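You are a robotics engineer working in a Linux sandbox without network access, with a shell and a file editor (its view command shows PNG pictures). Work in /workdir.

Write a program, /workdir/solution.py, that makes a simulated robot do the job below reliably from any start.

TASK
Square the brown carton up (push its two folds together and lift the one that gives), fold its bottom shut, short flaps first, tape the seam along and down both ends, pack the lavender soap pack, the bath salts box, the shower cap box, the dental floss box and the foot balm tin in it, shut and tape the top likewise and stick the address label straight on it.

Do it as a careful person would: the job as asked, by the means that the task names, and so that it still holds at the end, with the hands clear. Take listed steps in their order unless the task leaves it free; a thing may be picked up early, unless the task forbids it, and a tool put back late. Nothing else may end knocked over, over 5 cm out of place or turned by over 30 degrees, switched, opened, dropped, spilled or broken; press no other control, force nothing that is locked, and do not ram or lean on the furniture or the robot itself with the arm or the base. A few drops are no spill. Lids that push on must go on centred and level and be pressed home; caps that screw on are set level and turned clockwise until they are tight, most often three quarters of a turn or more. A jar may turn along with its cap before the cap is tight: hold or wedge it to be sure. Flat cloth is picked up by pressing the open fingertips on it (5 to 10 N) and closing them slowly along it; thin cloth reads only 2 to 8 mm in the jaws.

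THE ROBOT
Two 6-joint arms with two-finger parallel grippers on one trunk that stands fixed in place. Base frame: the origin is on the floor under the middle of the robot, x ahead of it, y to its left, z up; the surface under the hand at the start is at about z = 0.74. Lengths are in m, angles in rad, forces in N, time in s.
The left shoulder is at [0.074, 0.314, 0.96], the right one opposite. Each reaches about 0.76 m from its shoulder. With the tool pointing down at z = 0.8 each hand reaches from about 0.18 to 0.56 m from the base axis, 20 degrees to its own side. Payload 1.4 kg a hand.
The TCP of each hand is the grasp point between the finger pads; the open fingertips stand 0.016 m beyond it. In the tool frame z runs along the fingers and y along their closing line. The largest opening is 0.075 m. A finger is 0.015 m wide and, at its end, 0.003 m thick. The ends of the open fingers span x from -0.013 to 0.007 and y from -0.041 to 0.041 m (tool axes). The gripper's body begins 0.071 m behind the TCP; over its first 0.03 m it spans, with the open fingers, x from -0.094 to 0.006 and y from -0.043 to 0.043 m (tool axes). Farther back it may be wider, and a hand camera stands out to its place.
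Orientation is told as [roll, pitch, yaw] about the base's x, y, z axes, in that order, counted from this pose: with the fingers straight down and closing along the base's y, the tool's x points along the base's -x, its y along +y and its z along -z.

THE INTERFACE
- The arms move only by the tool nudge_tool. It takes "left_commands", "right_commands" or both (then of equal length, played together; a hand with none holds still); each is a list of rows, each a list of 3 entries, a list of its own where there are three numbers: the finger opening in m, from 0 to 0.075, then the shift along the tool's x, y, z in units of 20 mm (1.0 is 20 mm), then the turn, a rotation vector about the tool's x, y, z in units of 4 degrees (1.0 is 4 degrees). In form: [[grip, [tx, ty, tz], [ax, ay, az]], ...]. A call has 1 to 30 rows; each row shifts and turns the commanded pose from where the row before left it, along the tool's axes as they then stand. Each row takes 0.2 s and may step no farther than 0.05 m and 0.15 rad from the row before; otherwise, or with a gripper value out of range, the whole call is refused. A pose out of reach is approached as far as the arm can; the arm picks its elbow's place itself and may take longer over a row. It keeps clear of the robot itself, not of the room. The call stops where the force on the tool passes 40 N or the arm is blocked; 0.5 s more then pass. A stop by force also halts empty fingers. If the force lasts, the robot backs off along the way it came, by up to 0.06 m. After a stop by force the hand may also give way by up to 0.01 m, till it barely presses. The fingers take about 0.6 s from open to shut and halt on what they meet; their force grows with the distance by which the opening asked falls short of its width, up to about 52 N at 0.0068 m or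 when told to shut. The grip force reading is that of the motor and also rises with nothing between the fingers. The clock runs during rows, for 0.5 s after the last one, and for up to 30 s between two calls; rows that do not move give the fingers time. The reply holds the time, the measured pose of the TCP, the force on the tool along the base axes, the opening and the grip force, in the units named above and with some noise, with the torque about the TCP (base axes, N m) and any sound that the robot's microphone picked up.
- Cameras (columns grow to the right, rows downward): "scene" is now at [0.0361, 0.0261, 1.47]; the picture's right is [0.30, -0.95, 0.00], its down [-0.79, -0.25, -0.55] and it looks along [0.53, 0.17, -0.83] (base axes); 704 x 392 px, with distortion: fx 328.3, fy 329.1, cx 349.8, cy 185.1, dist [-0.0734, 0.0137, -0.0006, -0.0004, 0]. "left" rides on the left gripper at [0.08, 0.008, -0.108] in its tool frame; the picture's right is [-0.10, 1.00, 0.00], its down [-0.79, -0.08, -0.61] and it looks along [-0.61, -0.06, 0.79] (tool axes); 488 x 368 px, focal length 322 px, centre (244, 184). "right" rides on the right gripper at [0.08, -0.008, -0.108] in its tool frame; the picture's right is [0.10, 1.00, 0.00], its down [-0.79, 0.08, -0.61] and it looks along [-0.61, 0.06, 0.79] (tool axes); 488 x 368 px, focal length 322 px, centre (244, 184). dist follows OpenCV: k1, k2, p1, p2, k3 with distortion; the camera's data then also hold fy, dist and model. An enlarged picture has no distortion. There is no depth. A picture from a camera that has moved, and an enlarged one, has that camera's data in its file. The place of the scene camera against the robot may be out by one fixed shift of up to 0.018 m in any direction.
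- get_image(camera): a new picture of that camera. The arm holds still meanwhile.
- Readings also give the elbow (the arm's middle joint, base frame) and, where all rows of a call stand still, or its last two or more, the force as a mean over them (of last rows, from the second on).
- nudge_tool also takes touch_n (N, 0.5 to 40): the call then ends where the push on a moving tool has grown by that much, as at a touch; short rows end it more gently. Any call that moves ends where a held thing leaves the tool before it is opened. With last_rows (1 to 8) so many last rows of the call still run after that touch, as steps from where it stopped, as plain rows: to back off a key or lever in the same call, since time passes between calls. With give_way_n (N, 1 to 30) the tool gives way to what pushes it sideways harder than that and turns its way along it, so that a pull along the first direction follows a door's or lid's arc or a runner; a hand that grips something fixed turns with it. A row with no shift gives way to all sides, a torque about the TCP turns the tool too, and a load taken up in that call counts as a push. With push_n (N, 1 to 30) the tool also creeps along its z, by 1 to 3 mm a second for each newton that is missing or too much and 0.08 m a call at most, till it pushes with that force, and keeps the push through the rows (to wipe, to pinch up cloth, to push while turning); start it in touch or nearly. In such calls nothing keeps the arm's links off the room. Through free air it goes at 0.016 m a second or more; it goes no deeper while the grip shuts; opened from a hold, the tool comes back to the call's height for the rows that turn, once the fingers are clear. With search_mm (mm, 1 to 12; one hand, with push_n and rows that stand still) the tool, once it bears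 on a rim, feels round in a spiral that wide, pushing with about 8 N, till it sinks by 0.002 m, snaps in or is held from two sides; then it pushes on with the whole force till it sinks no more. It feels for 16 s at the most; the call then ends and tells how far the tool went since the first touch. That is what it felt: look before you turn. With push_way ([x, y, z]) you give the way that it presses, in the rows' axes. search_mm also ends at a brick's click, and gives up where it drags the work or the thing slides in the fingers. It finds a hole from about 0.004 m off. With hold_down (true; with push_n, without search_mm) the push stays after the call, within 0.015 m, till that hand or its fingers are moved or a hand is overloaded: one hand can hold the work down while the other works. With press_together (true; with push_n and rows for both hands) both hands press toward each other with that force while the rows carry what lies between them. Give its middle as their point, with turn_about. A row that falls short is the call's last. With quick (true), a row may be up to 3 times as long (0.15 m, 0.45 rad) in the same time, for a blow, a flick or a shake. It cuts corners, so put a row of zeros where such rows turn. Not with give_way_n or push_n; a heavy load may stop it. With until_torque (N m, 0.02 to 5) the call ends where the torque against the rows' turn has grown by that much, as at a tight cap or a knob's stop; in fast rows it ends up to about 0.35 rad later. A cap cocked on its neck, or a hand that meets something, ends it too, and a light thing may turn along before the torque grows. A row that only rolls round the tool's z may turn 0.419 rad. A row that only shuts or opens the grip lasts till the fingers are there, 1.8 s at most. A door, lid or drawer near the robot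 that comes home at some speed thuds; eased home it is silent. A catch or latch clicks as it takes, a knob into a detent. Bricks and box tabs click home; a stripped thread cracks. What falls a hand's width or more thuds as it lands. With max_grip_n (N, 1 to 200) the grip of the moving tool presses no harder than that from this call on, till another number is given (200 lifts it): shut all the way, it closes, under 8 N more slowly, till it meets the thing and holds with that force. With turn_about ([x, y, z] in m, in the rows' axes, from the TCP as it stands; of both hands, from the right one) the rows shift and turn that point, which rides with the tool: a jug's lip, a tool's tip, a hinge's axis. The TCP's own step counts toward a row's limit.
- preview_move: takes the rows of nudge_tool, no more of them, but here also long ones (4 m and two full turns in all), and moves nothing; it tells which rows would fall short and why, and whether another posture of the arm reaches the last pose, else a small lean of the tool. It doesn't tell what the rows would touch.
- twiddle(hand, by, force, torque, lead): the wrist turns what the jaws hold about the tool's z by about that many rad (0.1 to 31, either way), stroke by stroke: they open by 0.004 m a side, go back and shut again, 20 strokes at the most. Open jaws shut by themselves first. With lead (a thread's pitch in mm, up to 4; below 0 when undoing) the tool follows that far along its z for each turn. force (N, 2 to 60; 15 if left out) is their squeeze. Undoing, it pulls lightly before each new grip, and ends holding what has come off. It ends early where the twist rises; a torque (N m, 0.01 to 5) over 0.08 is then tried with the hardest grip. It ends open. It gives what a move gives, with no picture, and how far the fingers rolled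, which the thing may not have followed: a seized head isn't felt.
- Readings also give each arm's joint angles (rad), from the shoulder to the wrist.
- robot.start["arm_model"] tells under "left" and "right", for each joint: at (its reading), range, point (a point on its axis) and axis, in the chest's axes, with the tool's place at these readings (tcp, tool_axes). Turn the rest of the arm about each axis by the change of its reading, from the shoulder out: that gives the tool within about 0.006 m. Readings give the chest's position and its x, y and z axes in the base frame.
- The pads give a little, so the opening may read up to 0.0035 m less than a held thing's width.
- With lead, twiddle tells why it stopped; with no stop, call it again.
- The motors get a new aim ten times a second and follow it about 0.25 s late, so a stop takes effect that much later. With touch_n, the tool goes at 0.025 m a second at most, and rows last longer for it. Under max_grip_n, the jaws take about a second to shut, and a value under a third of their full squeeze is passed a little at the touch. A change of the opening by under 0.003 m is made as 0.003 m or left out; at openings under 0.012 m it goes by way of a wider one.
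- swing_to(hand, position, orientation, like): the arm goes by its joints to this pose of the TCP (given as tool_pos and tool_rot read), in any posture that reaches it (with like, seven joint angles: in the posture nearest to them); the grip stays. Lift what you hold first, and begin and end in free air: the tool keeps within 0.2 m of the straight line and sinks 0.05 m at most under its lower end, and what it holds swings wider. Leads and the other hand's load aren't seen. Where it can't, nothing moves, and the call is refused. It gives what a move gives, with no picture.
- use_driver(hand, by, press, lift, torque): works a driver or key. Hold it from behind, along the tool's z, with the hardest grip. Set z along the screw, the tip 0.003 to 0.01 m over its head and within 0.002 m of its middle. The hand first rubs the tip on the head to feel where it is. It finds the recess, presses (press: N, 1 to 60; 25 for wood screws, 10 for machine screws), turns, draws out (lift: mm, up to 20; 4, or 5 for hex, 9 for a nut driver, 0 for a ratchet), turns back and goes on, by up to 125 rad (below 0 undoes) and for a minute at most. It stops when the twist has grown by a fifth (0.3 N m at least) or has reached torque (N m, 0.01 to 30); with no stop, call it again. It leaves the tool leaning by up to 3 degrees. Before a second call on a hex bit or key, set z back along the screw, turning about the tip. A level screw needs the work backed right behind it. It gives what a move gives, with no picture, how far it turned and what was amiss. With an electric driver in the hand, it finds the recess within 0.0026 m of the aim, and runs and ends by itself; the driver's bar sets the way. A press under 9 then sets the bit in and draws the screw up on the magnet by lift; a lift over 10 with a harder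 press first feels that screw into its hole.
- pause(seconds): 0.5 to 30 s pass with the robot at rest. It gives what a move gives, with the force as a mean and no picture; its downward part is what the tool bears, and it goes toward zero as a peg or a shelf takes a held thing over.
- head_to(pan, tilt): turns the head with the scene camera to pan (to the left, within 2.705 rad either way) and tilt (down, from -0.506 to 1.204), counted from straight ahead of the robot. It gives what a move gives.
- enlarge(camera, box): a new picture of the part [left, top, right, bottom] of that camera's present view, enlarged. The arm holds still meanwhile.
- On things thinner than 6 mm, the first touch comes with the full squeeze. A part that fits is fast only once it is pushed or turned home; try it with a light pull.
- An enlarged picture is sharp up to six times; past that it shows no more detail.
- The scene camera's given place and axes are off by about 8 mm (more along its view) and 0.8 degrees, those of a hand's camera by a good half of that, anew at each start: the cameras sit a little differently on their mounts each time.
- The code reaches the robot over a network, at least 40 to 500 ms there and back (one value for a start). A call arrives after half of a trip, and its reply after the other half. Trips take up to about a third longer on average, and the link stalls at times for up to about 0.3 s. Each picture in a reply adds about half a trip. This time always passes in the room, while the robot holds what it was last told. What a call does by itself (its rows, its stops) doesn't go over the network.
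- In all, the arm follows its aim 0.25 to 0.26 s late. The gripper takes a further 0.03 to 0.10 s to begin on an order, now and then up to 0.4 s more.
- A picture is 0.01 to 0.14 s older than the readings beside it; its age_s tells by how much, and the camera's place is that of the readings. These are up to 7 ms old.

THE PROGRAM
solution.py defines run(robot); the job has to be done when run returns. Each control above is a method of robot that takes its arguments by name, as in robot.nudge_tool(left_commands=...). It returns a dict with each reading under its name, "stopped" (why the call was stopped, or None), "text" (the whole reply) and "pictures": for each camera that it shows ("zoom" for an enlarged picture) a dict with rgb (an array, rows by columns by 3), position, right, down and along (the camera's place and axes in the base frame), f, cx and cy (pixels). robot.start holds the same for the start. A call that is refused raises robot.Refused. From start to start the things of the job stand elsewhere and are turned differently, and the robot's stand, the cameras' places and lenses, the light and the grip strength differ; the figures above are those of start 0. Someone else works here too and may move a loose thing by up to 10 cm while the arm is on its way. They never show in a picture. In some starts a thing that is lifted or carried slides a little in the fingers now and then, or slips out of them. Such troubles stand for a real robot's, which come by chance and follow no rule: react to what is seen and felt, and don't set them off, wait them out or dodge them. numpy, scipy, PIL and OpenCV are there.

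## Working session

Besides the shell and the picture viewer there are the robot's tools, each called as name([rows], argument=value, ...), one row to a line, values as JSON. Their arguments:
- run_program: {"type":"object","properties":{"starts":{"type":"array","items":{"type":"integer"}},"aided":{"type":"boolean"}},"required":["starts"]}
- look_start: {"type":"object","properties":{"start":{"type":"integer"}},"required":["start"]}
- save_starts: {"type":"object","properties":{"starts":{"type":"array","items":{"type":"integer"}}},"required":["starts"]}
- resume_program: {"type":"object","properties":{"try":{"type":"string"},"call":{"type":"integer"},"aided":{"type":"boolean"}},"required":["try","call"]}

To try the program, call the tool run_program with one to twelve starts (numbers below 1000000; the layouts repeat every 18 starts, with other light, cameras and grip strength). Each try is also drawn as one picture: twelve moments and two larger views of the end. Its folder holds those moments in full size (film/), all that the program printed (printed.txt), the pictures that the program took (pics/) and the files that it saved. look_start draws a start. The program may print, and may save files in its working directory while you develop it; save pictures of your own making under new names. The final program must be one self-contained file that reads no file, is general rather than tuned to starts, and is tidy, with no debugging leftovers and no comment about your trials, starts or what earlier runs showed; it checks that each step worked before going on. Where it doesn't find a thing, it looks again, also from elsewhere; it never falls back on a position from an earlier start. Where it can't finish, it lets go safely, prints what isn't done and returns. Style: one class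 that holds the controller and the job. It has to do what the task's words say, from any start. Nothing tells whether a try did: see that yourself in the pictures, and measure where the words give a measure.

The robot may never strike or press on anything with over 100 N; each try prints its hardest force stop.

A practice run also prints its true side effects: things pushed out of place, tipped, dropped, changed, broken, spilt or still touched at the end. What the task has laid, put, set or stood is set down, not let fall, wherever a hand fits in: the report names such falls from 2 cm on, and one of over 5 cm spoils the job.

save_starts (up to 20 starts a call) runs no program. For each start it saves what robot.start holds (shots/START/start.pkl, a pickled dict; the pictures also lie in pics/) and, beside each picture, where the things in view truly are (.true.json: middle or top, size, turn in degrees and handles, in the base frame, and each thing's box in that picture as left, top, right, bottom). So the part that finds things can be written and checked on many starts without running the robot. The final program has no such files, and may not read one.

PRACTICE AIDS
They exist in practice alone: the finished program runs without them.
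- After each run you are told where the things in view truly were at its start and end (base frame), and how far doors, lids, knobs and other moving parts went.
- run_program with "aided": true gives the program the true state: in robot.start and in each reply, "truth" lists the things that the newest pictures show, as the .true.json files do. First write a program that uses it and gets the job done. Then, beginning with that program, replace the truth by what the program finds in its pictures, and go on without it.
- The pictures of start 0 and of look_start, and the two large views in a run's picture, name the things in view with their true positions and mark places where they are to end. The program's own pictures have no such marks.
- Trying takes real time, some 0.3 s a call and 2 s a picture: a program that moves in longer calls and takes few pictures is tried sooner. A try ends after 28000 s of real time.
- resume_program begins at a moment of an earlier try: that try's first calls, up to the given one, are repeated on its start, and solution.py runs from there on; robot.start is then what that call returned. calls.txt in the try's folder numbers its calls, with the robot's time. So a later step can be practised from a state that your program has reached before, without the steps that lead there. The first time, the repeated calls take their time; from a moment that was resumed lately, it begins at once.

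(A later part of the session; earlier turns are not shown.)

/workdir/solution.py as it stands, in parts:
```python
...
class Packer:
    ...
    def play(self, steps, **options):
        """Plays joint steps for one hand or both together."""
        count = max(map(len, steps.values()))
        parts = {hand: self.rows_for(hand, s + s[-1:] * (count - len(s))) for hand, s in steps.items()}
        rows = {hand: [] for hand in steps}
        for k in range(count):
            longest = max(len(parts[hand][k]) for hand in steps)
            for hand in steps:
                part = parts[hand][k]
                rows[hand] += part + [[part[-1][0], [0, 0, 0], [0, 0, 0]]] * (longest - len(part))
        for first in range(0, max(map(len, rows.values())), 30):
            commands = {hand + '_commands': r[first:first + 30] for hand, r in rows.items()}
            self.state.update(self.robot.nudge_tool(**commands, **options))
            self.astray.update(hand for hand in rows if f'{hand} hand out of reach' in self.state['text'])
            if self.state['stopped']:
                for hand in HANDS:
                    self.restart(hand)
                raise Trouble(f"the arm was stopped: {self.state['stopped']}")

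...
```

```bash
cd /workdir && sed -n 40,330p src/f_tape.py
```

```text
        self.move(hand, spot @ grasp)
        self.check_grip(hand)
        self.release(hand, min(self.state[hand + '_grip_width'] + 0.038, OPEN))
        self.put(name, spot)
        self.move(hand, raised(spot @ grasp, 0.08))

    # ---------------------------------------------------------------- the tape gun

    def carrying_rate(self, spot, along, tilt):
        ways = joined(*(around(T @ carrying(along, tilt)) for T in (self.things['gun'], spot)))
        room = self.rate('right', ways, ('tips', 'gun'), opening=0.06, other=False)
        return np.minimum(room, 0.018) - (0.1 * np.abs(along + 0.062) + 1e-4 * np.abs(tilt - 20))[:, 0]

    def gun_lies_at(self, spot):
        change = inv(spot) @ self.find('gun')
        return np.linalg.norm(place(change)) < 0.025 and abs(yaw_of(change)) < 12

    def move_gun(self, spot):
        """Takes the gun to a place on the table and makes sure that it lies there."""
        if self.gun_lies_at(spot):
            return
        choice, rate = self.search(lambda *choice: self.carrying_rate(spot, *choice), CARRYING_RANGES)
        print('!carry', np.round(choice, 3), r1([rate]))
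        self.take('right', 'gun', carrying(*choice), 0.06)
        self.lay('right', spot)
        self.park('right')
        if not self.gun_lies_at(spot):
            raise Trouble('the tape gun does not lie where it should')

    def taking_rate(self, spot):
        return self.rate('right', around(spot @ TAPING), ('tips', 'gun'), opening=0.06, other=False)

    def turning_place(self):
        """A free place where the gun can be laid down with the one grasp and taken with the other."""
        carton, = placed(self.carton, [self.hull()])

        def rating(x, y, yaw, *choice):
            spot = self.table @ flat_pose(x, y, yaw, 0)
            points = apply(spot, GUN_BALLS[:, :3])
            gaps = np.min([self.free_space(points, ('gun',)), self.on_table(points).min((-1, -2)),
                           block_distance(carton, points).min((-1, -2))], 0)
            room = np.minimum(self.taking_rate(spot), gaps - 0.02)
            return np.minimum(room, 0.018) + self.carrying_rate(spot, *choice) - 0.05 * points[..., 1].max((-1, -2))

        choice, rate = self.search(rating, [(-0.3, 0.1), (-0.78, -0.35), (-130, 130)] + CARRYING_RANGES, 0.05)
        print('!park', np.round(choice, 3), r1([rate]))
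        return self.table @ flat_pose(*choice[:3], 0)

    def lay_gun_ready(self):
        """Unless the gun can be taken for taping as it lies, and lies out of the way, turns it round."""
        if self.taking_rate(self.things['gun']) < 0.008 or self.things['gun'][1, 3] > -0.5:
            self.move_gun(self.turning_place())
        self.homes.setdefault('gun', self.things['gun'])

    def taping_poses(self, carton, press_x, press_tilt, hold_x, azimuth, tilt, spin):
        """The seam, and where the left hand first presses the flaps shut and later holds the carton down."""
        seam = seam_of(carton)
        return seam, pressing(seam, press_x, 0, 0, press_tilt), pressing(seam, hold_x, 0.052, azimuth, tilt, spin)

    def taping_rate(self, shunned, carton, first, second, change_x, third, fourth, last, *left):
        seam, press, hold = self.taping_poses(carton, *left)
        box = [block((-0.1135, -0.0785, -0.2), (0.1135, 0.0785, 0), seam)]
        keys = [(0.15, -TAIL, first), (0.15, -TAIL, first), (ROLLED, 0.02, first), (0.105, 0.012, second),
                (change_x, 0.012, third), (-0.08, 0.012, fourth), (-0.1135, 0.012, fourth),
                (-ROLLED, -LAST_TAIL, last), (-ROLLED - 0.015, -LAST_TAIL, CUTTING)]
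        gun = gun_at(seam, *glide(keys, (1, 1, 1, 2, 2, 1, 1, 2))) @ TAPING
        presses, holds = raised(press, vec(0, 0.08)), joined(hold, lifted(hold))
        options = dict(ignore=('gun',), opening=HANDLE_WIDTH, held=balls_of(TAPING))
        holding = inverse('left', holds)[0]
        room = np.min([self.rate('left', joined(presses, holds), ('tips', 'gun'), -SHUTTING * Z, opening=0.05,
                                 other=False, more=box),
                       self.rate('right', gun[:, :5], other=inverse('left', press)[0], **options),
                       self.rate('right', gun[:, 4:5], other=holding[:, 1:], **options),
                       self.rate('right', gun[:, 4:], other=holding[:, :1], **options),
                       self.rate('right', gun[:, 7:9], push=roller_push(seam, vec(-2, ALONG_WALL), vec(-ALONG_TOP, -2)),
                                 other=False, **options)], 0)
        arm, radii = arm_balls('left', holding[:, :1], 0)
        handle = apply(gun[:, 5:] @ inv(TAPING), GUN_BALLS[:1, :3])
        gaps = ball_gap(arm[..., 3:12, :], radii[3:12], handle, GUN_BALLS[:1, 3])
        room = np.minimum(room, gaps.min(-1) - HANDLE_ROOM)
        along = vec(0, -6, -3, 0, 0, 0, 0, -2, 6, 6, 0)
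        pushes = roller_push(seam, along, vec(0, 0, -6, -8, -8, -8, -8, -8, -2, 0, 0))
        for left_pose, force, part in ((press, SHUTTING, slice(5)), (hold, HOLD_DOWN, slice(4, None))):
            gap = commanded_gap(left_pose, counter_push(seam, along[part], force), gun[:, part], pushes[..., part, :])
            room = np.minimum(room, gap - 0.018)
        if not self.packed:
            corners = [self.corner_rate('right', carton @ spun(Y, 180), wall, end) for wall in (FRONT, BACK)
                       for end in (-1, 1)]
            room = np.minimum(room, np.max(corners, 0) + 0.004)
        askew = np.maximum(np.abs(wrap(yaw_of(carton) + 47, 180)) - 18, 0)
        close = 0 if self.faces_column() else np.maximum(0.43 - carton[..., 0, 3], 0)
        awkward = 0.2 * close + 5e-4 * askew + 0.06 * edgewise(hold)
        for other in shunned:
            awkward = awkward + 0.2 * np.maximum(0.1 - apart(carton, other, 0.005), 0)
        if not self.packed:
            # Held down at a corner, the empty carton swings round when the roller pushes.
            awkward = awkward + 0.08 * np.maximum(-0.045 - left[2], 0)
        return np.minimum(room, 0.016) - (awkward + 3e-5 * (left[1] + left[4] + np.abs(first - 92))
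                                          + 1e-5 * (np.abs(first - second) + np.abs(second - third)))[:, 0]

    def roller(self, seam):
        return apply(inv(seam) @ self.tool('right') @ inv(TAPING), ROLLER)

    def roll(self, seam, point, pitch, push, steered):
        """Takes the roller on to a point in the seam's frame with a push, which the left hand helps the carton to bear.

        The roller is steered across the seam and in the given further ways.
        """
        start, goal = self.rolling[:7], np.r_[point, push, pitch]
        stages = int(np.ceil(max(*np.abs(goal - start) / np.r_[[0.012] * 3, [1.5] * 3, 7], 1)))
        gains = 0.4 * Y + 0.6 * np.abs(steered)
        for stage in range(1, stages + 1):
            miss = np.clip(self.rolling[:3] - self.roller(seam), -0.012, 0.012)
            trim = self.rolling[7:] * np.where(gains + (np.abs(push) < 2), 1, 0.75) + gains * miss
            aim = np.r_[start + (goal - start) * stage / stages, np.clip(trim, -TRIMS, TRIMS)]
            values, self.rolling = np.linspace(self.rolling, aim, 4)[1:], aim
            poses = gun_at(seam @ pose(values[:, :3] + values[:, 7:]), 0, 0, values[:, 6]) @ TAPING
            steps = {'right': self.steps('right', poses, 0, roller_push(seam, values[:, 3], values[:, 5]))}
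            if self.bearing:
                steps['left'] = self.steps('left', [self.aimed('left')] * 3,
                                           push=counter_push(seam, values[:, 3], self.bearing))
            self.play(steps)
            self.sounds += [(sound, *self.roller(seam)[::2])
                            for sound in ('rip', 'snap') if sound in self.state['text']]
            self.rollrep(seam)

    def roller_offset(self, seam):
        """How far the roller lies beside the seam. The left hand's camera sees both between its fingers."""
        picture, shares = self.hand_picture('left'), np.linspace(0, 1, 40) ** 1.5
        _, saturation, brightness = colours(picture['rgb'])

        def pixels(near, far):
            return project(picture, apply(seam, vec(-0.08 + 0.19 * shares, near + (far - near) * shares, 0)))

        def darkness(*ends):
            left, middle, right = (sample(brightness, pixels(*ends) + (gap, 0)) for gap in (-4, 0, 4))
            return np.clip(np.minimum(left, right) - middle, 0, 0.25).mean(-1)

        grid = np.meshgrid(np.arange(-0.008, 0.008, 0.0005), np.arange(-0.02, 0.02, 0.0005))
        nears, fars = (part.reshape(-1, 1) for part in grid)
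        best = darkness(nears, fars).argmax()
        card = np.median([sample(saturation, pixels(nears[best, None], fars[best]) + (gap, 0)) for gap in (-8, 8)])
        across = np.arange(-0.07, 0.04, 0.001)
        band = project(picture, apply(seam, vec(0.138, fars[best] + across, np.linspace(0.002, 0.016, 10)[:, None])))
        edges = np.correlate((sample(saturation, band) > 1.6 * card).mean(0), np.repeat([-1, 1], 10) / 10, 'same')
        offset = across[10 + edges[10:-10].argmax()] + TAPE_WIDTH / 2
        print('!offset', r1([offset, nears[best, 0], fars[best, 0]]), r1([darkness(nears[best, None], fars[best])[0], edges[10:-10].max()], 100))
        return offset if darkness(nears[best, None], fars[best]) > 0.05 and edges[10:-10].max() > 0.25 else 0.0

    def line_up(self, seam, pitch):
        """Brings the roller to the seam's far end. Gives the line that the hand follows to keep it on the seam."""
        self.travel('right', gun_at(seam, 0.15, 0, pitch) @ TAPING)
        self.rolling, self.sounds, shift = np.r_[0.15, 0, 0, 0, 0, 0, pitch, 0, 0, 0], [], 0.0
        for _ in range(3):
            self.check_grip('right')
            self.roll(seam, (0.15, -shift, 0), pitch, 0 * X, X + Z)
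            error = self.roller_offset(seam) - self.roller(seam)[1]
            change, shift = error - shift, error
            if abs(shift) > 0.018 + 0.005 * self.failures:
                raise Trouble('the tape gun has shifted in the fingers')
            if abs(change) < 0.006:
                break
        self.rolling[1] += shift
        return seam @ moved(0, -shift, 0)

    def steer_from(self, point):
        """Takes a point as the one to which the roller is steered, without changing the command."""
        self.rolling[7:] += self.rolling[:3] - point
        self.rolling[:3] = point

    def roll_up(self, seam, pitch):
        """Rolls gently up the end wall till the roller sinks in at its edge, and lifts it over lest it jump."""
        level = self.roller(seam)[0]
        for _ in range(16):
            x, _, z = self.roller(seam)
            if x < level - 0.003:
                self.steer_from(vec(x, 0, z))
                break
            self.roll(seam, self.rolling[:3] + 0.003 * Z, pitch, -GENTLY * X, Z)
        else:
            raise Trouble('the tape gun does not get up the wall')
        if x > level - 0.018:
            self.rolling[7] = 0
            self.roll(seam, (x, 0, z), pitch, 0 * X, Z)
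            for x in (x, level - 0.019, level - 0.019):
                self.roll(seam, (x, 0, z + 0.008), pitch, 0 * X, X + Z)
        self.roll(seam, (x, 0, ROLLER_RADIUS), pitch, -ALONG_TOP * Z, X)

    def roll_down(self, seam, pitch):
        """Rolls gently along the top till the roller has dropped round its end."""
        level = self.roller(seam)[2]
        for _ in range(20):
            _, aside, sunk = level * Z - self.roller(seam)
            if abs(aside) > 0.013:
                break
            if sunk > 0.018:
                return self.steer_from(vec(-ROLLED, 0, level - sunk))
            step = -0.004 * X if sunk < 0.005 else vec(-0.002, 0, -0.003)
            self.roll(seam, self.rolling[:3] + step, pitch, 1.2 * X * (sunk > 0.011) - GENTLY * Z, X * (sunk < 0.005))
        raise Trouble('the tape gun does not get round the corner')

    def flap_left_open(self):
        """Tells whether the left hand's camera sees card where a long flap would be if it stood upright."""
        picture = self.hand_picture('left')
        beside = picture['clear'] * (cv2.dilate(silhouette(picture, self.panels()), np.ones((31, 31))) == 0)
        areas = [beside * (silhouette(picture, [flap]) > 0) for flap in placed(self.carton, carton_panels(90.0)[4:8:2])]
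        print('!open', [(int(area.sum()), round(100 * (picture['card'] * area).sum() / (area.sum() + 500))) for area in areas])
        return any((picture['card'] * area).sum() > 0.27 * (area.sum() + 500) for area in areas)

    def press_shut(self, left):
        """Presses both long flaps down, each with one fingertip of the left hand, and keeps them so."""
        for _ in range(3):
            self.travel('left', raised(self.taping_poses(self.carton, *left)[1], 0.08), OPEN)
            self.glance('left')
            press, rest = self.taping_poses(self.carton, *left)[1], self.flaps[UPPER, ::2].copy()
            if rest.min() < LEAST_CREASE:
                break
            hover = pose(0.048 * Z - self.carton[:3, 1] * FLAP / 2 * np.diff(np.sin(rest * DEG))) @ press
            self.move('left', hover, 0.01)
            self.play({'left': [self.steps('left', [between(hover, press, k)], OPEN - 0.041 * k,
                                           -Z * min(SHUTTING, 2 + 26 * k))[0] for k in np.linspace(0, 1, 14)]})
            self.flaps[UPPER, ::2] = 90
            share, = self.survey([self.scene_picture(place(self.carton), 0.22)], (0.008, 0.008, 0), (0, 0, 3))
            self.rep('shut',0)
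            shut = (share > 0.7 and self.state['left_grip_width'] < 0.0365
                    and (rest.min() > 48 or not self.flap_left_open()))
            self.flaps[UPPER, ::2] = rest.clip(52)
            if shut:
                return
            print('?press', share)
            self.follow('left', raised(self.aimed('left'), np.linspace(0, 0.09, 12)))
            self.look_over(8)
        raise Trouble('the long flaps do not go down together')

    def tape(self):
        """Shuts the long flaps and runs one strip of tape up the one end, along the seam and down the other."""
        for wall in (FRONT, BACK):
            if self.flaps[UPPER, wall] < LEAST_CREASE + 2:
                self.crease(wall)
        if self.taking_rate(self.things['gun']) < 0:
            self.move_gun(self.turning_place())
        shunned = []
        while True:
            choice = self.arrange(partial(self.taping_rate, shunned), TAPING_RANGES, 0.005)
            if self.packed or len(shunned) > 2 or self.can_turn():
                break
            shunned.append(self.carton)
        first, second, change_x, third, fourth, last, *left = choice
        self.park('left')
        self.take('right', 'gun', TAPING, 0.06)
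        self.press_shut(left)
        seam, _, hold = self.taping_poses(self.carton, *left)
        seam = self.line_up(seam, first)
        try:
            self.bearing = SHUTTING
            self.run_tape(seam, hold, second, change_x, third, fourth, last)
        finally:
            self.lift_gun(seam)
            self.bearing = 0
        self.ease_off('left')
        self.park('left')
        self.lay('right', self.things['gun'])
        self.look_over()
        if not (self.is_shut() and self.taped()):
            raise Trouble('the tape does not cover the seam')

    def taped(self):
        """Tells whether the tape was heard to run unbroken, and the whole seam is deeper in colour than bare card."""
        seam = seam_of(self.carton)
        picture = self.scene_picture(place(seam), 0.16)
        points = vec(np.linspace(-0.1, 0.1, 21)[:, None], vec(-0.01, 0.01, -0.05, 0.05), 0)
        saturation = sample(colours(picture['rgb'])[1], project(picture, apply(seam, points)))
        print('!taped', r1(saturation[:, :2].min(1) / np.median(saturation[:, 2:]), 10))
        print('!tail', r1(sample(colours(picture['rgb'])[1], project(picture, apply(seam, vec(-.1135, vec(0, .05), -np.arange(.01, .08, .01)[:, None])))).T / np.median(saturation[:, 2:]), 10))
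        tails = {np.sign(x) for sound, x, z in self.sounds if sound == 'rip' and z < -0.03}
        return ((saturation[:, :2] > 1.3 * np.median(saturation[:, 2:])).all() and len(tails) == 2
                and not any(sound == 'snap' and z > -0.03 for sound, x, z in self.sounds))

    def run_tape(self, seam, hold, second, change_x, third, fourth, last):
        first, top, end = self.rolling[6], ROLLER_RADIUS * Z, vec(-ROLLED, 0, -LAST_TAIL)
        self.roll(seam, (0.145, 0, -TAIL), first, 0 * X, X + Z)
        self.roll(seam, (ROLLED + 0.002, 0, -TAIL), first, 0 * X, X + Z)
        self.roll(seam, (ROLLED, 0, -TAIL), first, -ALONG_WALL * X, Z)
        self.roll(seam, (ROLLED, 0, -0.018), first, -ALONG_WALL * X, Z)
        if not self.sounds:
            raise Trouble('the tape does not take on the wall')
        self.roll(seam, (ROLLED, 0, -0.012), first, -GENTLY * X, Z)
        self.roll_up(seam, first)
        self.roll(seam, top + 0.08 * X, second, -ALONG_TOP * Z, X)
        self.roll(seam, top + change_x * X, third, -ALONG_TOP * Z, X)
        self.flaps[UPPER, ::2], self.bearing = 90, 0
```

View /workdir/runs/144_start153/film.png

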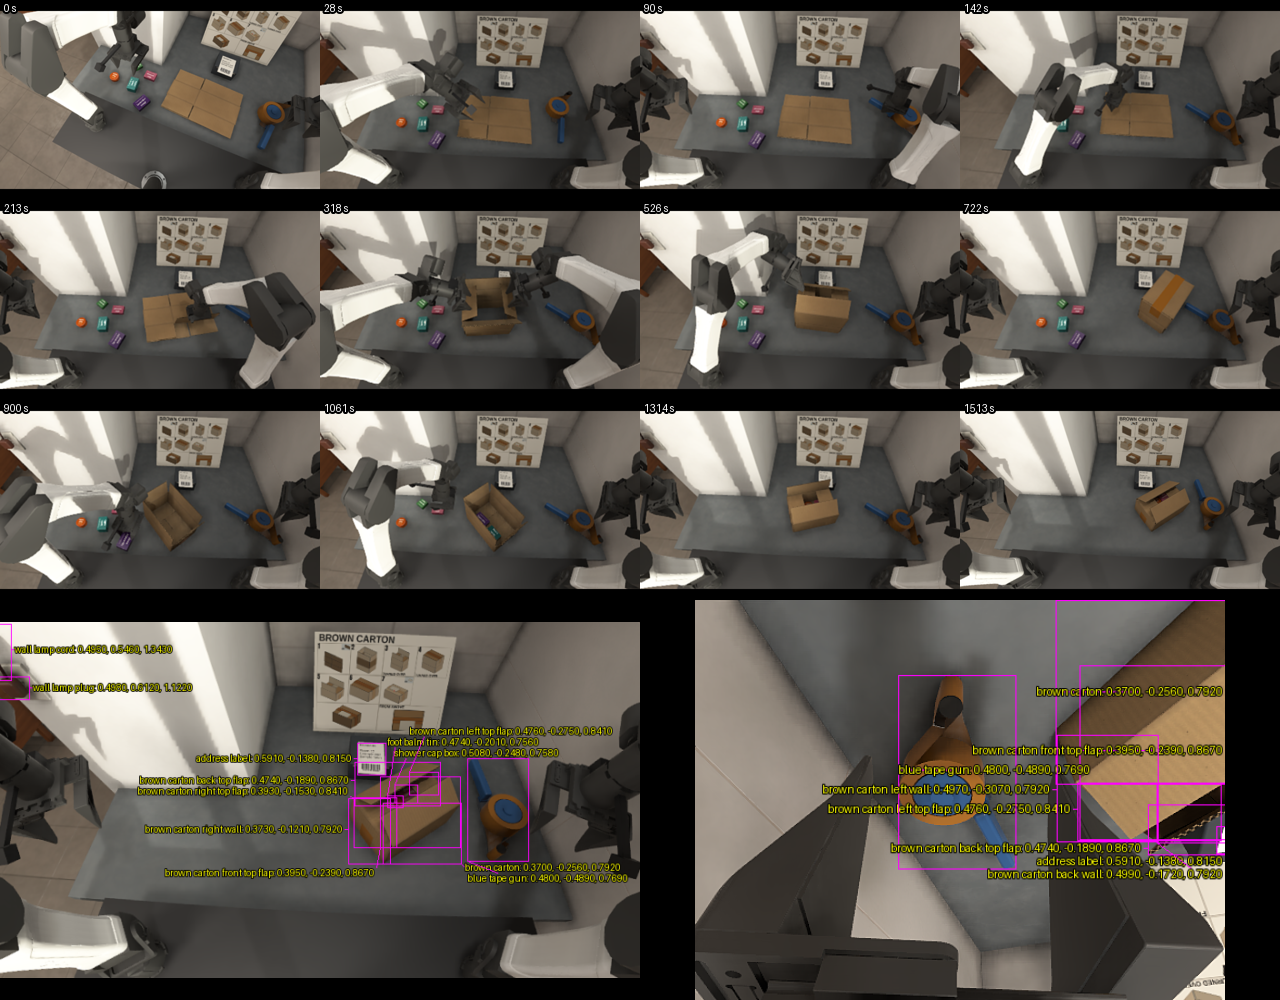

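```bash
cd /workdir && cmp solution.py keep_144.py && printf 'def run(robot):\n    print(robot.start["clock"])\n' > solution.py
```

```text
(no output)
```

resume_program(try="144_start153", call=1, aided=true)

```text
start 153: the program ran to its end; ended at 2 s after 0 calls; force stops 0; side effects: none; picture: runs/145_start153/film.png
truly, at the start (base frame, m): brown carton middle [0.39, -0.009, 0.742], turned -94.0 degrees; lavender soap pack middle [0.247, 0.201, 0.754], turned -23.0 degrees; brown carton inside top [0.345, -0.005, 0.818], turned -94.0 degrees; bath salts box middle [0.32, 0.286, 0.759], turned 7.0 degrees; shower cap box middle [0.41, 0.227, 0.751], turned -90.0 degrees; dental floss box middle [0.445, 0.325, 0.75], turned 57.0 degrees; foot balm tin middle [0.326, 0.407, 0.752], turned 90.0 degrees; address label middle [0.591, -0.138, 0.815], turned -92.0 degrees; blue tape gun middle [0.403, -0.416, 0.769], turned -16.0 degrees; brown carton right bottom flap middle [0.292, -0.187, 0.744], turned to -0.0 degrees (shut 90.0, open 0.0); brown carton right wall middle [0.377, -0.193, 0.744], turned to 2.0 degrees (shut 90.0, open 0.0); brown carton left bottom flap middle [0.308, 0.032, 0.748], turned to 0.0 degrees (shut 90.0, open 0.0); brown carton back bottom flap middle [0.291, -0.152, 0.751], turned to 0.0 degrees (shut 90.0, open 0.0); brown carton back wall middle [0.379, -0.158, 0.751], turned to 178.0 degrees (shut 90.0, open 0.0); brown carton right top flap middle [0.462, -0.199, 0.744], turned to -0.0 degrees (shut 90.0, open 0.0); brown carton left wall middle [0.392, 0.027, 0.748], turned to 2.0 degrees (shut 90.0, open 0.0)
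truly, at the end (base frame, m): brown carton middle [0.39, -0.009, 0.742], turned -94.0 degrees; lavender soap pack middle [0.247, 0.201, 0.754], turned -23.0 degrees; brown carton inside top [0.345, -0.005, 0.818], turned -94.0 degrees; bath salts box middle [0.32, 0.286, 0.759], turned 7.0 degrees; shower cap box middle [0.41, 0.227, 0.751], turned -90.0 degrees; dental floss box middle [0.445, 0.325, 0.75], turned 57.0 degrees; foot balm tin middle [0.326, 0.407, 0.752], turned 90.0 degrees; address label middle [0.591, -0.138, 0.815], turned -92.0 degrees; blue tape gun middle [0.403, -0.416, 0.769], turned -16.0 degrees; brown carton right bottom flap middle [0.292, -0.187, 0.744], turned to -0.0 degrees (shut 90.0, open 0.0); brown carton right wall middle [0.377, -0.193, 0.744], turned to 2.0 degrees (shut 90.0, open 0.0); brown carton back bottom flap middle [0.291, -0.152, 0.751], turned to 0.0 degrees (shut 90.0, open 0.0); brown carton back wall middle [0.379, -0.158, 0.751], turned to 178.0 degrees (shut 90.0, open 0.0); brown carton right top flap middle [0.462, -0.199, 0.744], turned to -0.0 degrees (shut 90.0, open 0.0); brown carton back top flap middle [0.468, -0.164, 0.751], turned to 0.0 degrees (shut 90.0, open 0.0); brown carton front bottom flap middle [0.301, -0.002, 0.742], turned to 0.0 degrees (shut 90.0, open 0.0)
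truly, parts that move: brown carton right bottom flap turns from 90 (shut) to 0 (open) degrees: -0 at the start, -0 to -0 on the way, -0 at the end; brown carton right wall turns from 90 (shut) to 0 (open) degrees: 2 at the start, 2 to 2 on the way, 2 at the end; brown carton left bottom flap turns from 90 (shut) to 0 (open) degrees: 0 at the start, 0 to 0 on the way, 0 at the end; brown carton back bottom flap turns from 90 (shut) to 0 (open) degrees: 0 at the start, 0 to 0 on the way, 0 at the end; brown carton back wall turns from 90 (shut) to 0 (open) degrees: 178 at the start, 178 to 178 on the way, 178 at the end; brown carton right top flap turns from 90 (shut) to 0 (open) degrees: -0 at the start, -0 to -0 on the way, -0 at the end; brown carton left wall turns from 90 (shut) to 0 (open) degrees: 2 at the start, 2 to 2 on the way, 2 at the end; brown carton back top flap turns from 90 (shut) to 0 (open) degrees: 0 at the start, 0 to 0 on the way, 0 at the end
2.1
```

```bash
cd /workdir && cp keep_144.py solution.py
```

```text
(no output)
```

```bash
cd /workdir && for d in runs/144_start* runs/134_start*; do echo "$d $(stat -c %y $d/solution.py | cut -c12-19) $(stat -c %y $(ls -tr $d/pics/* | head -1) | cut -c12-19) $(stat -c %y $d/film.png | cut -c12-19) $(tail -1 $d/calls.txt)"; done; nproc; ls runs/144_start153/pics | grep png | sort -n | tail -32 | tr '\n' ' '; awk '$2>1370' runs/144_start153/calls.txt | sed 's/ s / /; s/nudge_tool/n/' | tr '\n' ';'
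```

```text
runs/144_start149 13:05:55 00:00:00 00:00:00 683 1522.5 s enlarge
runs/144_start150 13:05:27 00:00:00 00:00:00 1174 3047.5 s enlarge
runs/144_start151 13:05:27 00:00:00 00:00:00 707 1576.7 s enlarge
runs/144_start152 13:05:26 00:00:00 00:00:00 757 1696.3 s enlarge
runs/144_start153 13:05:53 00:00:00 00:00:00 629 1513.0 s enlarge
runs/144_start154 13:05:03 00:00:00 00:00:00 760 1583.9 s enlarge
runs/144_start155 13:05:04 00:00:00 00:00:00 742 1699.0 s enlarge
runs/144_start156 13:05:03 00:00:00 00:00:00 729 1605.8 s enlarge
runs/144_start157 13:05:03 00:00:00 00:00:00 732 1562.1 s enlarge
runs/144_start158 13:05:52 00:00:00 00:00:00 743 1529.0 s enlarge
runs/144_start159 13:05:26 00:00:00 00:00:00 334 793.5 s enlarge
runs/144_start160 13:05:53 00:00:00 00:00:00 709 1446.1 s enlarge
runs/134_start137 08:11:11 00:00:00 00:00:00 752 1687.7 s enlarge
runs/134_start138 08:11:11 00:00:00 00:00:00 681 1539.5 s enlarge
runs/134_start139 08:11:26 00:00:00 00:00:00 734 1770.8 s enlarge
runs/134_start140 08:11:12 00:00:00 00:00:00 703 1488.3 s enlarge
runs/134_start141 08:10:55 00:00:00 00:00:00 753 1469.0 s enlarge
runs/134_start142 08:11:26 00:00:00 00:00:00 816 1715.0 s enlarge
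runs/134_start143 08:11:25 00:00:00 00:00:00 742 1740.4 s enlarge
runs/134_start144 08:11:10 00:00:00 00:00:00 674 1653.5 s enlarge
runs/134_start145 08:10:55 00:00:00 00:00:00 763 1752.9 s enlarge
runs/134_start146 08:10:55 00:00:00 00:00:00 738 1636.3 s enlarge
runs/134_start147 08:11:26 00:00:00 00:00:00 655 1386.3 s enlarge
runs/134_start148 08:10:56 00:00:00 00:00:00 721 1585.5 s enlarge
2
552_zoom.png 553_zoom.png 556_left.png 565_zoom.png 568_zoom.png 583_zoom.png 585_left.png 594_zoom.png 596_left.png 606_zoom.png 609_right.png 619_zoom.png 621_left.png 631_zoom.png 633_right.png 642_zoom.png 644_right.png 651_left.png 654_zoom.png 655_left.png 665_zoom.png 666_zoom.png 667_zoom.png 670_zoom.png 671_zoom.png 674_zoom.png 675_zoom.png 678_zoom.png 679_zoom.png 682_zoom.png 683_zoom.png 686_zoom.png 565 1373.0 n;566 1373.2 get_image;567 1376.2 n;568 1377.5 n;569 1381.0 n;570 1382.0 n;571 1383.3 n;572 1385.1 n;573 1390.2 n;574 1391.1 swing_to;575 1391.4 enlarge;576 1413.7 n;577 1413.9 get_image;578 1416.5 n;579 1417.9 n;580 1419.2 n;581 1420.6 n;582 1422.3 n;583 1425.9 n;584 1426.9 swing_to;585 1427.8 swing_to;586 1428.0 enlarge;587 1450.1 n;588 1450.3 get_image;589 1452.8 n;590 1454.4 n;591 1456.3 n;592 1461.8 n;593 1462.7 swing_to;594 1463.0 get_image;595 1465.2 n;596 1468.7 n;597 1469.0 enlarge;598 1469.4 get_image;599 1472.2 n;600 1473.5 n;601 1475.3 n;602 1481.1 n;603 1482.0 swing_to;604 1483.0 swing_to;605 1484.1 n;606 1487.4 n;607 1488.4 swing_to;608 1488.7 enlarge;609 1489.6 enlarge;610 1491.0 enlarge;611 1492.9 n;612 1494.2 n;613 1494.4 enlarge;614 1496.2 enlarge;615 1497.6 n;616 1499.0 n;617 1499.2 enlarge;618 1500.9 enlarge;619 1502.4 n;620 1503.8 n;621 1504.0 enlarge;622 1505.7 enlarge;623 1507.1 n;624 1508.2 n;625 1508.5 enlarge;626 1510.2 enlarge;627 1511.7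 n;628 1512.8 n;629 1513.0 enlarge;
```

```bash
cd /workdir && sed -n 78,400p src/e_move.py
```

```text
    def flap_room(self, wall, along, side, skew):
        """How far the open hand stays from the carton on its way to a grip on a flap."""
        balls = hand_balls(self.flap_opening())
        centres = apply(self.flap_hold(wall, along, side, skew) @ off_flap(skew, vec(0, 0.017, 0.034, 0.05)),
                        balls[:, :3])
        return np.min([(block_distance(panel, centres) - balls[:, 3]).min((-1, -2))
                       for panel in carton_panels(self.shear, self.flaps)[:8]], 0)

    def take_flap(self, hand, hold, skew=0):
        """Grips a flap at a hold that is given in the carton's frame."""
        self.travel(hand, self.carton @ hold @ off_flap(skew), self.flap_opening())
        self.glance(hand)
        self.follow(hand, self.carton @ hold @ off_flap(skew, vec(0.047, 0.043, 0.037, 0.029, 0.019, 0.008, 0)))
        self.grip(hand, 0, max_grip_n=200)
        self.check_flap(hand)

    def has_flap(self, hand):
        self.rep('flap',0)
        return 0.001 < self.state[hand + '_grip_width'] < 0.008

    def check_flap(self, hand):
        if not self.has_flap(hand):
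            raise Trouble('the flap is not between the fingers')

    def leave_flap(self, hand, skew=0, distance=0.048):
        self.grip(hand, 0.024)
        self.move(hand, self.aimed(hand) @ off_flap(skew, distance), 0.012)

    def dragging_rates(self, cartons, most):
        """The room that each grip for dragging has on a way of the carton, given the most that it can have."""
        panels, rates = carton_panels(self.shear, self.flaps)[:8], np.where(most > -0.006, 0.0, -1)
        for (hand, wall), row in zip(DRAGGERS, rates):
            poses, some = cartons @ self.flap_hold(wall, *DRAG_GRIPS.T[..., None]), row == 0
            row[some] = np.minimum(inverse(hand, poses[some])[1].min(-1), 0)
            if (some := row == 0).any():
                others = placed(cartons, panels[4:4 + wall] + panels[5 + wall:])
                row[some] = np.minimum(self.rate(hand, poses[some], (), opening=0.004, other=False, more=others),
                                       self.rate(hand, poses[some, -1:] @ off_flap(DRAG_GRIPS[some, 2:]), (),
                                                 opening=0.036, other=False))
        return np.minimum(np.minimum(rates, 0.008) - 0.003 * np.abs(DRAG_GRIPS[:, 0]), most)

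    def plan_dragging(self, x, y, yaw, period):
        """The first leg and its grip, on the shortest way over some random stops to near a place and turn."""
        height = self.carton[2, 3]
        scatter = np.linspace(0, (0.03, 0.04, 12), 60) * self.random.normal(size=(60, 3))
        goals = vec(x, y, yaw + period * np.arange(60)) + scatter
        stops = np.vstack([goals, self.random.uniform((0.3, -0.28, 0), (0.54, 0.15, 360), (900, 3))])
        stops = stops[self.standing_room(flat_pose(*stops.T[..., None], height)) > -0.004][:260]
        stops = np.vstack([(*self.carton[:2, 3], yaw_of(self.carton)), stops])
        most = np.array([self.flap_room(wall, *DRAG_GRIPS.T[..., None]) + 0.002 for _, wall in DRAGGERS])
        rates = np.array([self.dragging_rates(flat_pose(*stop, height)[None], most) for stop in stops], np.float32)
        rooms = np.array([np.minimum(one, rates).max((1, 2)) for one in rates])
        legs, grips = wrap(stops - stops[:, None]), {}
        misses = np.hypot(*(stops[:, :2] - (x, y)).T) + 0.002 * np.abs(wrap(stops[:, 2] - yaw, period))

        def way(a, b, count):
            return flat_pose(*(stops[a] + np.linspace(0, legs[a, b], count)).T, height)

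        for _ in range(400):
            costs = 1 + np.linalg.norm(legs * (2, 2, 0.002), axis=2) + 300 * np.maximum(0.006 - rooms, 0)
            totals, before = dijkstra(costs, indices=0, return_predecessors=True)
            path = [1 + (totals + 40 * misses)[1:].argmin()]
            while path[0]:
                path.insert(0, before[path[0]])
            unchecked = [leg for leg in zip(path, path[1:]) if leg not in grips]
            if not unchecked:
                break
            for a, b in unchecked:
                cartons = way(a, b, 8)[1:]
                grips[a, b] = self.dragging_rates(cartons, np.minimum(rates[a], rates[b]))
                rooms[a, b] = min(grips[a, b].max(), self.standing_room(cartons) + 0.008)
        self.demand(rooms[0, path[1]], 'move the carton')
        dragger, grip = divmod(grips[0, path[1]].argmax(), len(DRAG_GRIPS))
        print('!drag', _, r1(rooms[path[:-1], path[1:]]), *DRAGGERS[dragger], np.round(DRAG_GRIPS[grip], 2), *[r1(stops[k] * (1, 1, .001)) for k in path[1:]], r1([misses[path[-1]]]))
        return way(0, path[1], max(14, int(abs(legs[0, path[1], 2]) / 5))), *DRAGGERS[dragger], DRAG_GRIPS[grip]

    def drag(self, *goal):
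        """Takes the carton by a long flap and slides it toward a place and turn."""
        cartons, hand, wall, grip = self.plan_dragging(*goal)
        hold = self.flap_hold(wall, *grip)
        self.park(OTHER[hand])
        self.take_flap(hand, hold, grip[2])
        cartons = pose(np.linspace(place(self.carton - cartons[0]), 0, len(cartons))) @ cartons
        self.follow(hand, raised(cartons, 0.005) @ hold, push=0.5 * self.weight * Z)
        self.carton = cartons[-1]
        self.move(hand, raised(self.carton, -0.001) @ hold)
        self.leave_flap(hand, grip[2])
        self.look_over()

    def berth(self, T, half, more=()):
        """The room of a block on its way (..., poses, 4, 4), less a margin: to the things and the table's edge."""
        points = rim_of(T, half)
        small = corners_of([part for name in THINGS for part in self.room.get(name, ())] + list(more))
        gap = np.minimum(self.free_space(points), block_distance((T, half), small).min((-1, -2)))
        return np.minimum(gap - 0.012, self.on_table(points).min((-1, -2)) + 0.01)

    def tipped(self, start, way, counts, end_x, end_y, turn):
        """The carton's poses through a quarter turn about its short axis, close over the table."""
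        (middle, half), x, y = self.hull(), start[..., 0, 3], start[..., 1, 3]
        keys = [(x, y, 0, 0, 0)] * 2 + [((x + end_x) / 2, (y + end_y) / 2, turn / 2, 45, 0.012),
                                        (end_x, end_y, turn, 90, 0)]
        x, y, yaw, roll, lift = glide(keys, counts)
        carton = flat_pose(x, y, yaw) @ pose(R=start[..., :3, :3]) @ spun(Y, way * roll)
        return raised(carton, TABLE + lift - corners_of([(carton @ middle, half)])[..., 2].min(-1))

    def tipping_rate(self, hand, hold, cartons, skew=0, other=False):
        """The room for a hand that tips the carton. Where given, the other hand's joints count at the start."""
        (middle, half), poses = self.hull(), cartons @ hold
        ends = poses[:, ::4] @ off_flap(skew)
        rooms = [self.rate(hand, poses, (), opening=0.004, other=False, more=placed(cartons, carton_panels(90.0)[:4])),
                 self.rate(hand, ends, (), opening=0.036, other=False),
                 self.berth(cartons[:, 1:] @ middle, half) - 0.005]
        if other is not False:
            rooms.append(self.rate(hand, joined(poses[:, :1], poses[:, :1], ends[:, :1]), (), opening=0.036,
                                   other=other))
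        return np.min(rooms, 0)

    def upright_rate(self, hand, wall, start, way, mate, along, side, skew, *end):
        """How well a hand takes the carton, which stands on its end, over from its mate's pose and tips it upright."""
        cartons, mates = self.tipped(start, way, (1, 2, 2), *end), mate @ moved(0, 0, vec(0, -0.06, 0))
        room = self.tipping_rate(hand, self.flap_hold(wall, along, side, skew), cartons, skew,
                                 inverse(OTHER[hand], mates)[0])
        room = np.minimum(room, self.flap_room(wall, along, side, skew) + 0.004)
        return np.minimum(room, 0.012) + 0.1 * self.packing_rate(cartons[:, -1:])

    def tip_over(self, hand, hold, way, end):
        """Turns the carton, which a hand holds by a flap, through a quarter turn and sets it down."""
        cartons = self.tipped(self.carton, way, (1, 9, 9), *end)
        self.stands = [cartons[-1], self.carton]
        self.load[hand] = np.r_[self.weight * 0.7 * Z, place(inv(hold))]
        self.follow(hand, raised(cartons, 0.003) @ hold)
        self.load[hand], self.carton = None, cartons[-1]
        self.move(hand, raised(self.carton, -0.001) @ hold, 0.002)
        self.check_flap(hand)

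    def press_on(self, hand, hold):
        self.move(hand, hold, 0.008)
        self.follow(hand, [hold] * 3, push=np.outer(vec(0.3, 0.7, 1), -HOLD_DOWN * Z))

    def ease_off(self, hand):
        """Ends a push and draws the fingers off along their own length, so that the card does not come along."""
        hold = self.aimed(hand)
        self.follow(hand, [hold, hold] + list(hold @ moved(0, 0, vec(-0.005, -0.011, -0.018))) + [lifted(hold)])

    def hold_down(self, hand, mates, push):
        """Presses a hand on the taped top, clear of the other hand's poses and ready to bear that hand's push."""
        top = self.carton @ spun(X, 180) @ moved(0, 0, HINGE[0] + CARD / 2)
        mate, near = inverse(OTHER[hand], mates)[0], apply(inv(top), place(mates[-1]))
        mate[1] += bend_for(OTHER[hand], mate[1], push)

        def rating(x, y, azimuth, tilt, spin):
            hold = pressing(top, x, y, azimuth, tilt, spin)
            room = self.rate(hand, joined(hold, hold, lifted(hold)), push=-HOLD_DOWN * Z - push, opening=HOLD_OPENING,
                             other=mate, more=self.panels()[:4])
            away = 0.02 * np.abs(x - near[0] / 2) + 0.1 * np.abs(y - 0.7 * near[1])
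            return np.minimum(room, 0.015) - (5e-5 * tilt + 0.06 * edgewise(hold) + away)[:, 0]

        choice, rate = self.search(rating, [(-0.08, 0.08), (-0.055, 0.055), (-180, 180), (0, 55), (-180, 180)], 0.005)
        print('!hold', np.round(choice, 2), r1([rate]))
        self.demand(rate + 0.01, 'hold the carton down')
        self.travel(hand, lifted(pressing(top, *choice)), HOLD_OPENING)
        self.press_on(hand, pressing(top, *choice))

    def corner_rate(self, hand, carton, wall, end):
        """The room for a hand that comes to the end of a lower long flap. The carton's z points down."""
        poses = carton @ moved(end * (1 - wall) * vec(0, 0.045), 0, 0) @ corner_grip(wall, end, 0.03, 50)
        return self.rate(hand, poses, ('table',), other=False, more=[(PLATE[0], PLATE[1] + 0.006)])

    def plan_turning(self):
        """The hand, the wall, the corner and the numbers with which the carton is best stood on an end wall."""
        def best(hand, wall, end, next_wall):
            def rating(height, tilt, *choice):
                hold, way = corner_grip(wall, end, height, tilt), end * (1 - wall)
                cartons = self.tipped(self.carton, way, (1, 2, 2), *choice[:3])
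                entry = self.carton @ moved(0.045 * way, 0, 0) @ hold
                return np.min([self.tipping_rate(hand, hold, cartons) + 0.004,
                               self.rate(hand, entry, other=False, more=[(PLATE[0], PLATE[1] + 0.006)]),
                               self.upright_rate(OTHER[hand], next_wall, cartons[:, -1:], way, cartons[:, -1:] @ hold,
                                                 *choice[3:])], 0)

            choice, rate = self.search(rating, [(0.022, 0.033), (46, 58)] + TIPPING_RANGES[3:] + TIPPING_RANGES, 0.004)
            return rate, hand, wall, end, choice

        options = [best(hand, wall, end, next_wall) for hand in HANDS for wall in (FRONT, BACK) for end in (-1, 1)
                   if self.corner_rate(hand, self.carton, wall, end) > -0.015
                   for next_wall in (FRONT, BACK)]
        return max(options, key=lambda option: option[0], default=[-1, 'left', 0, 0, 0])

    def shove(self, goal):
        """Pushes the carton, which stands on its open flaps, by a long wall so that it slides and swings to a goal."""
        (middle, half), foot = self.hull(), flat_pose(*self.carton[:2, 3], yaw_of(self.carton), self.carton[2, 3])

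        def way(count, side, along, distance, *lean):
            steps = np.linspace(-0.25, 1.25, count)
            slid = -np.sign(side) * distance * steps.clip(0, 1) / (1 + (along / SWING) ** 2)
            feet = foot @ flat_pose(0, slid, slid * along / SWING ** 2 / DEG, 0)
            across = np.sign(side) * (WIDTH / 2 + CARD + 0.1 * np.abs(steps - steps.clip(0, 1)))
            return feet @ inv(foot) @ self.carton, feet @ moved(along, across, -0.025) @ leaning(*lean)

        def rating(hand, *choice):
            cartons, poses = way(7, *choice)
            room = np.minimum(self.berth(cartons @ middle, half) + 0.008,
                              self.rate(hand, poses, opening=0, other=False, more=[(cartons @ middle, half)]))
            return np.minimum(room, 0.006) - 0.05 * apart(cartons[:, -1], goal)

        ranges = [(-1, 1), (-0.095, 0.095), (0, 0.1), (-180, 180), (20, 80), (-180, 180)]
        hand, choice, rate = max(((hand, *self.search(partial(rating, hand), ranges, 0.005)) for hand in HANDS),
                                 key=lambda option: option[2])
        print('!shove', hand, np.round(choice, 3), r1([rate]))
        self.demand(rate, 'push the carton back')
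        cartons, poses = way(30, *choice)
        self.travel(hand, poses[0], 0)
        self.follow(hand, poses)
        self.carton = cartons[-1]
        self.look_over(2, 0)

    def stand_on_end(self):
        """One hand holds the carton down; the other grips a lower long flap's end, tips the carton and keeps hold."""
        rate, hand, wall, end, choice = self.plan_turning()
        if rate < -0.004 and self.turnable is not None:
            self.shove(self.turnable)
            rate, hand, wall, end, choice = self.plan_turning()
        print('!end', r1([rate]), hand, wall, end, np.round(choice, 2))
        self.demand(rate, 'turn the carton over')
        hold, mate = corner_grip(wall, end, *choice[:2]), OTHER[hand]
        outward, across = (self.carton @ wall_frame(90.0, wall))[:3, :2].T * end
        push, drift = -(3.5 + self.failures % 3) * outward, np.zeros(3)

        def entry(gaps):
            return pose(np.outer(gaps, outward) + drift) @ self.carton @ hold

        self.travel(hand, entry(0.045)[0], 0.046)
        self.hold_down(mate, entry([0.045, 0, 0]), push)
        self.glance(hand)
        # The inner finger bends the short flap out of its way, and is steered so as not to slide off it.
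        for gaps in np.split(np.linspace(0.044, 0, 15), 5) + [np.zeros(2)]:
            pushes = np.outer(np.clip(1 - gaps / 0.025, 0, 1), push)
            self.play({hand: self.steps(hand, entry(gaps), push=pushes),
                       mate: self.steps(mate, [self.aimed(mate)] * len(gaps), push=-pushes - HOLD_DOWN * Z)})
            drift += 0.6 * across * (across @ place(self.carton @ hold - self.tool(hand)))
            self.rep('in',0)
        self.follow(hand, [self.aimed(hand)] * 2, 0, push=push, max_grip_n=200)
        self.play({hand: self.steps(hand, [self.carton @ hold]),
                   mate: self.steps(mate, [self.aimed(mate)], push=-HOLD_DOWN * Z)})
        if not self.has_flap(hand):
            self.follow(hand, entry(np.linspace(0, 0.045, 8)), 0.012)
        self.ease_off(mate)
        self.park(mate)
        self.check_flap(hand)
        self.tip_over(hand, hold, end * (1 - wall), choice[2:5])
        return hand

    def stand_upright(self, holder):
        """Takes the carton, which stands on its end, over from the hand that may still hold it, and tips it upright."""
        way = np.sign(self.carton[2, 0])

        def best(hand, wall):
            rating = partial(self.upright_rate, hand, wall, self.carton, way, self.aimed(OTHER[hand]))
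            choice, rate = self.search(rating, TIPPING_RANGES, 0.004)
            return rate, hand, wall, choice

        for attempt in range(4):
            self.survey([self.scene_picture(place(self.carton), 0.24)], (0.012, 0.012, 0), (1, 1, 5), 0,
                        [[3, 8] * 2, [0] * 4], (30, 20, 12, 6, 3, 3))
            options = [best(hand, wall) for hand in HANDS if hand != holder for wall in (FRONT, BACK)]
            rate, hand, wall, choice = max(options, key=lambda option: option[0])
            print('!upright', r1([rate]), hand, wall, np.round(choice, 2))
            hold = self.flap_hold(wall, *choice[:3])
            with suppress(Trouble):
                self.take_flap(hand, hold, choice[2])
                break
            print('?handover')
            self.leave_flap(hand, choice[2])
            self.park(hand)
        if holder:
            self.leave_flap(holder, 0, 0.07)
            self.park(holder)
        self.check_flap(hand)
        self.tip_over(hand, hold, way, choice[3:])
        self.leave_flap(hand, choice[2])

    def change_ends(self):
        self.carton, self.shear, self.flaps = self.carton @ spun(Y, 180), 90.0, np.array([[0.0] * 4, [90.0] * 4])

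    def can_turn(self):
        """Tells whether the carton could be turned over from where it stands, once its bottom is shut."""
        present = self.carton, self.shear, self.flaps
        self.change_ends()
        rate = self.plan_turning()[0]
        print('!canturn', r1([rate]))
        self.carton, self.shear, self.flaps = present
        self.turnable = self.carton if rate > 0.001 else None
        return rate > 0.001

    def turn_over(self):
        """Turns the carton onto its taped bottom in two quarter turns, from however it stands by now."""
        if self.is_shut():
            self.change_ends()
        for self.carton in self.stands:
            with suppress(Trouble):
                self.look_over(2, 0)
                break
        holder = self.stand_on_end() if self.carton[2, 2] < -0.5 else None
        if self.carton[2, 2] < 0.5:
            self.stand_upright(holder)
        self.carton = flat_pose(*self.carton[:2, 3], yaw_of(self.carton), TABLE + HINGE[0] + CARD / 2)
        self.look_over(5)
```

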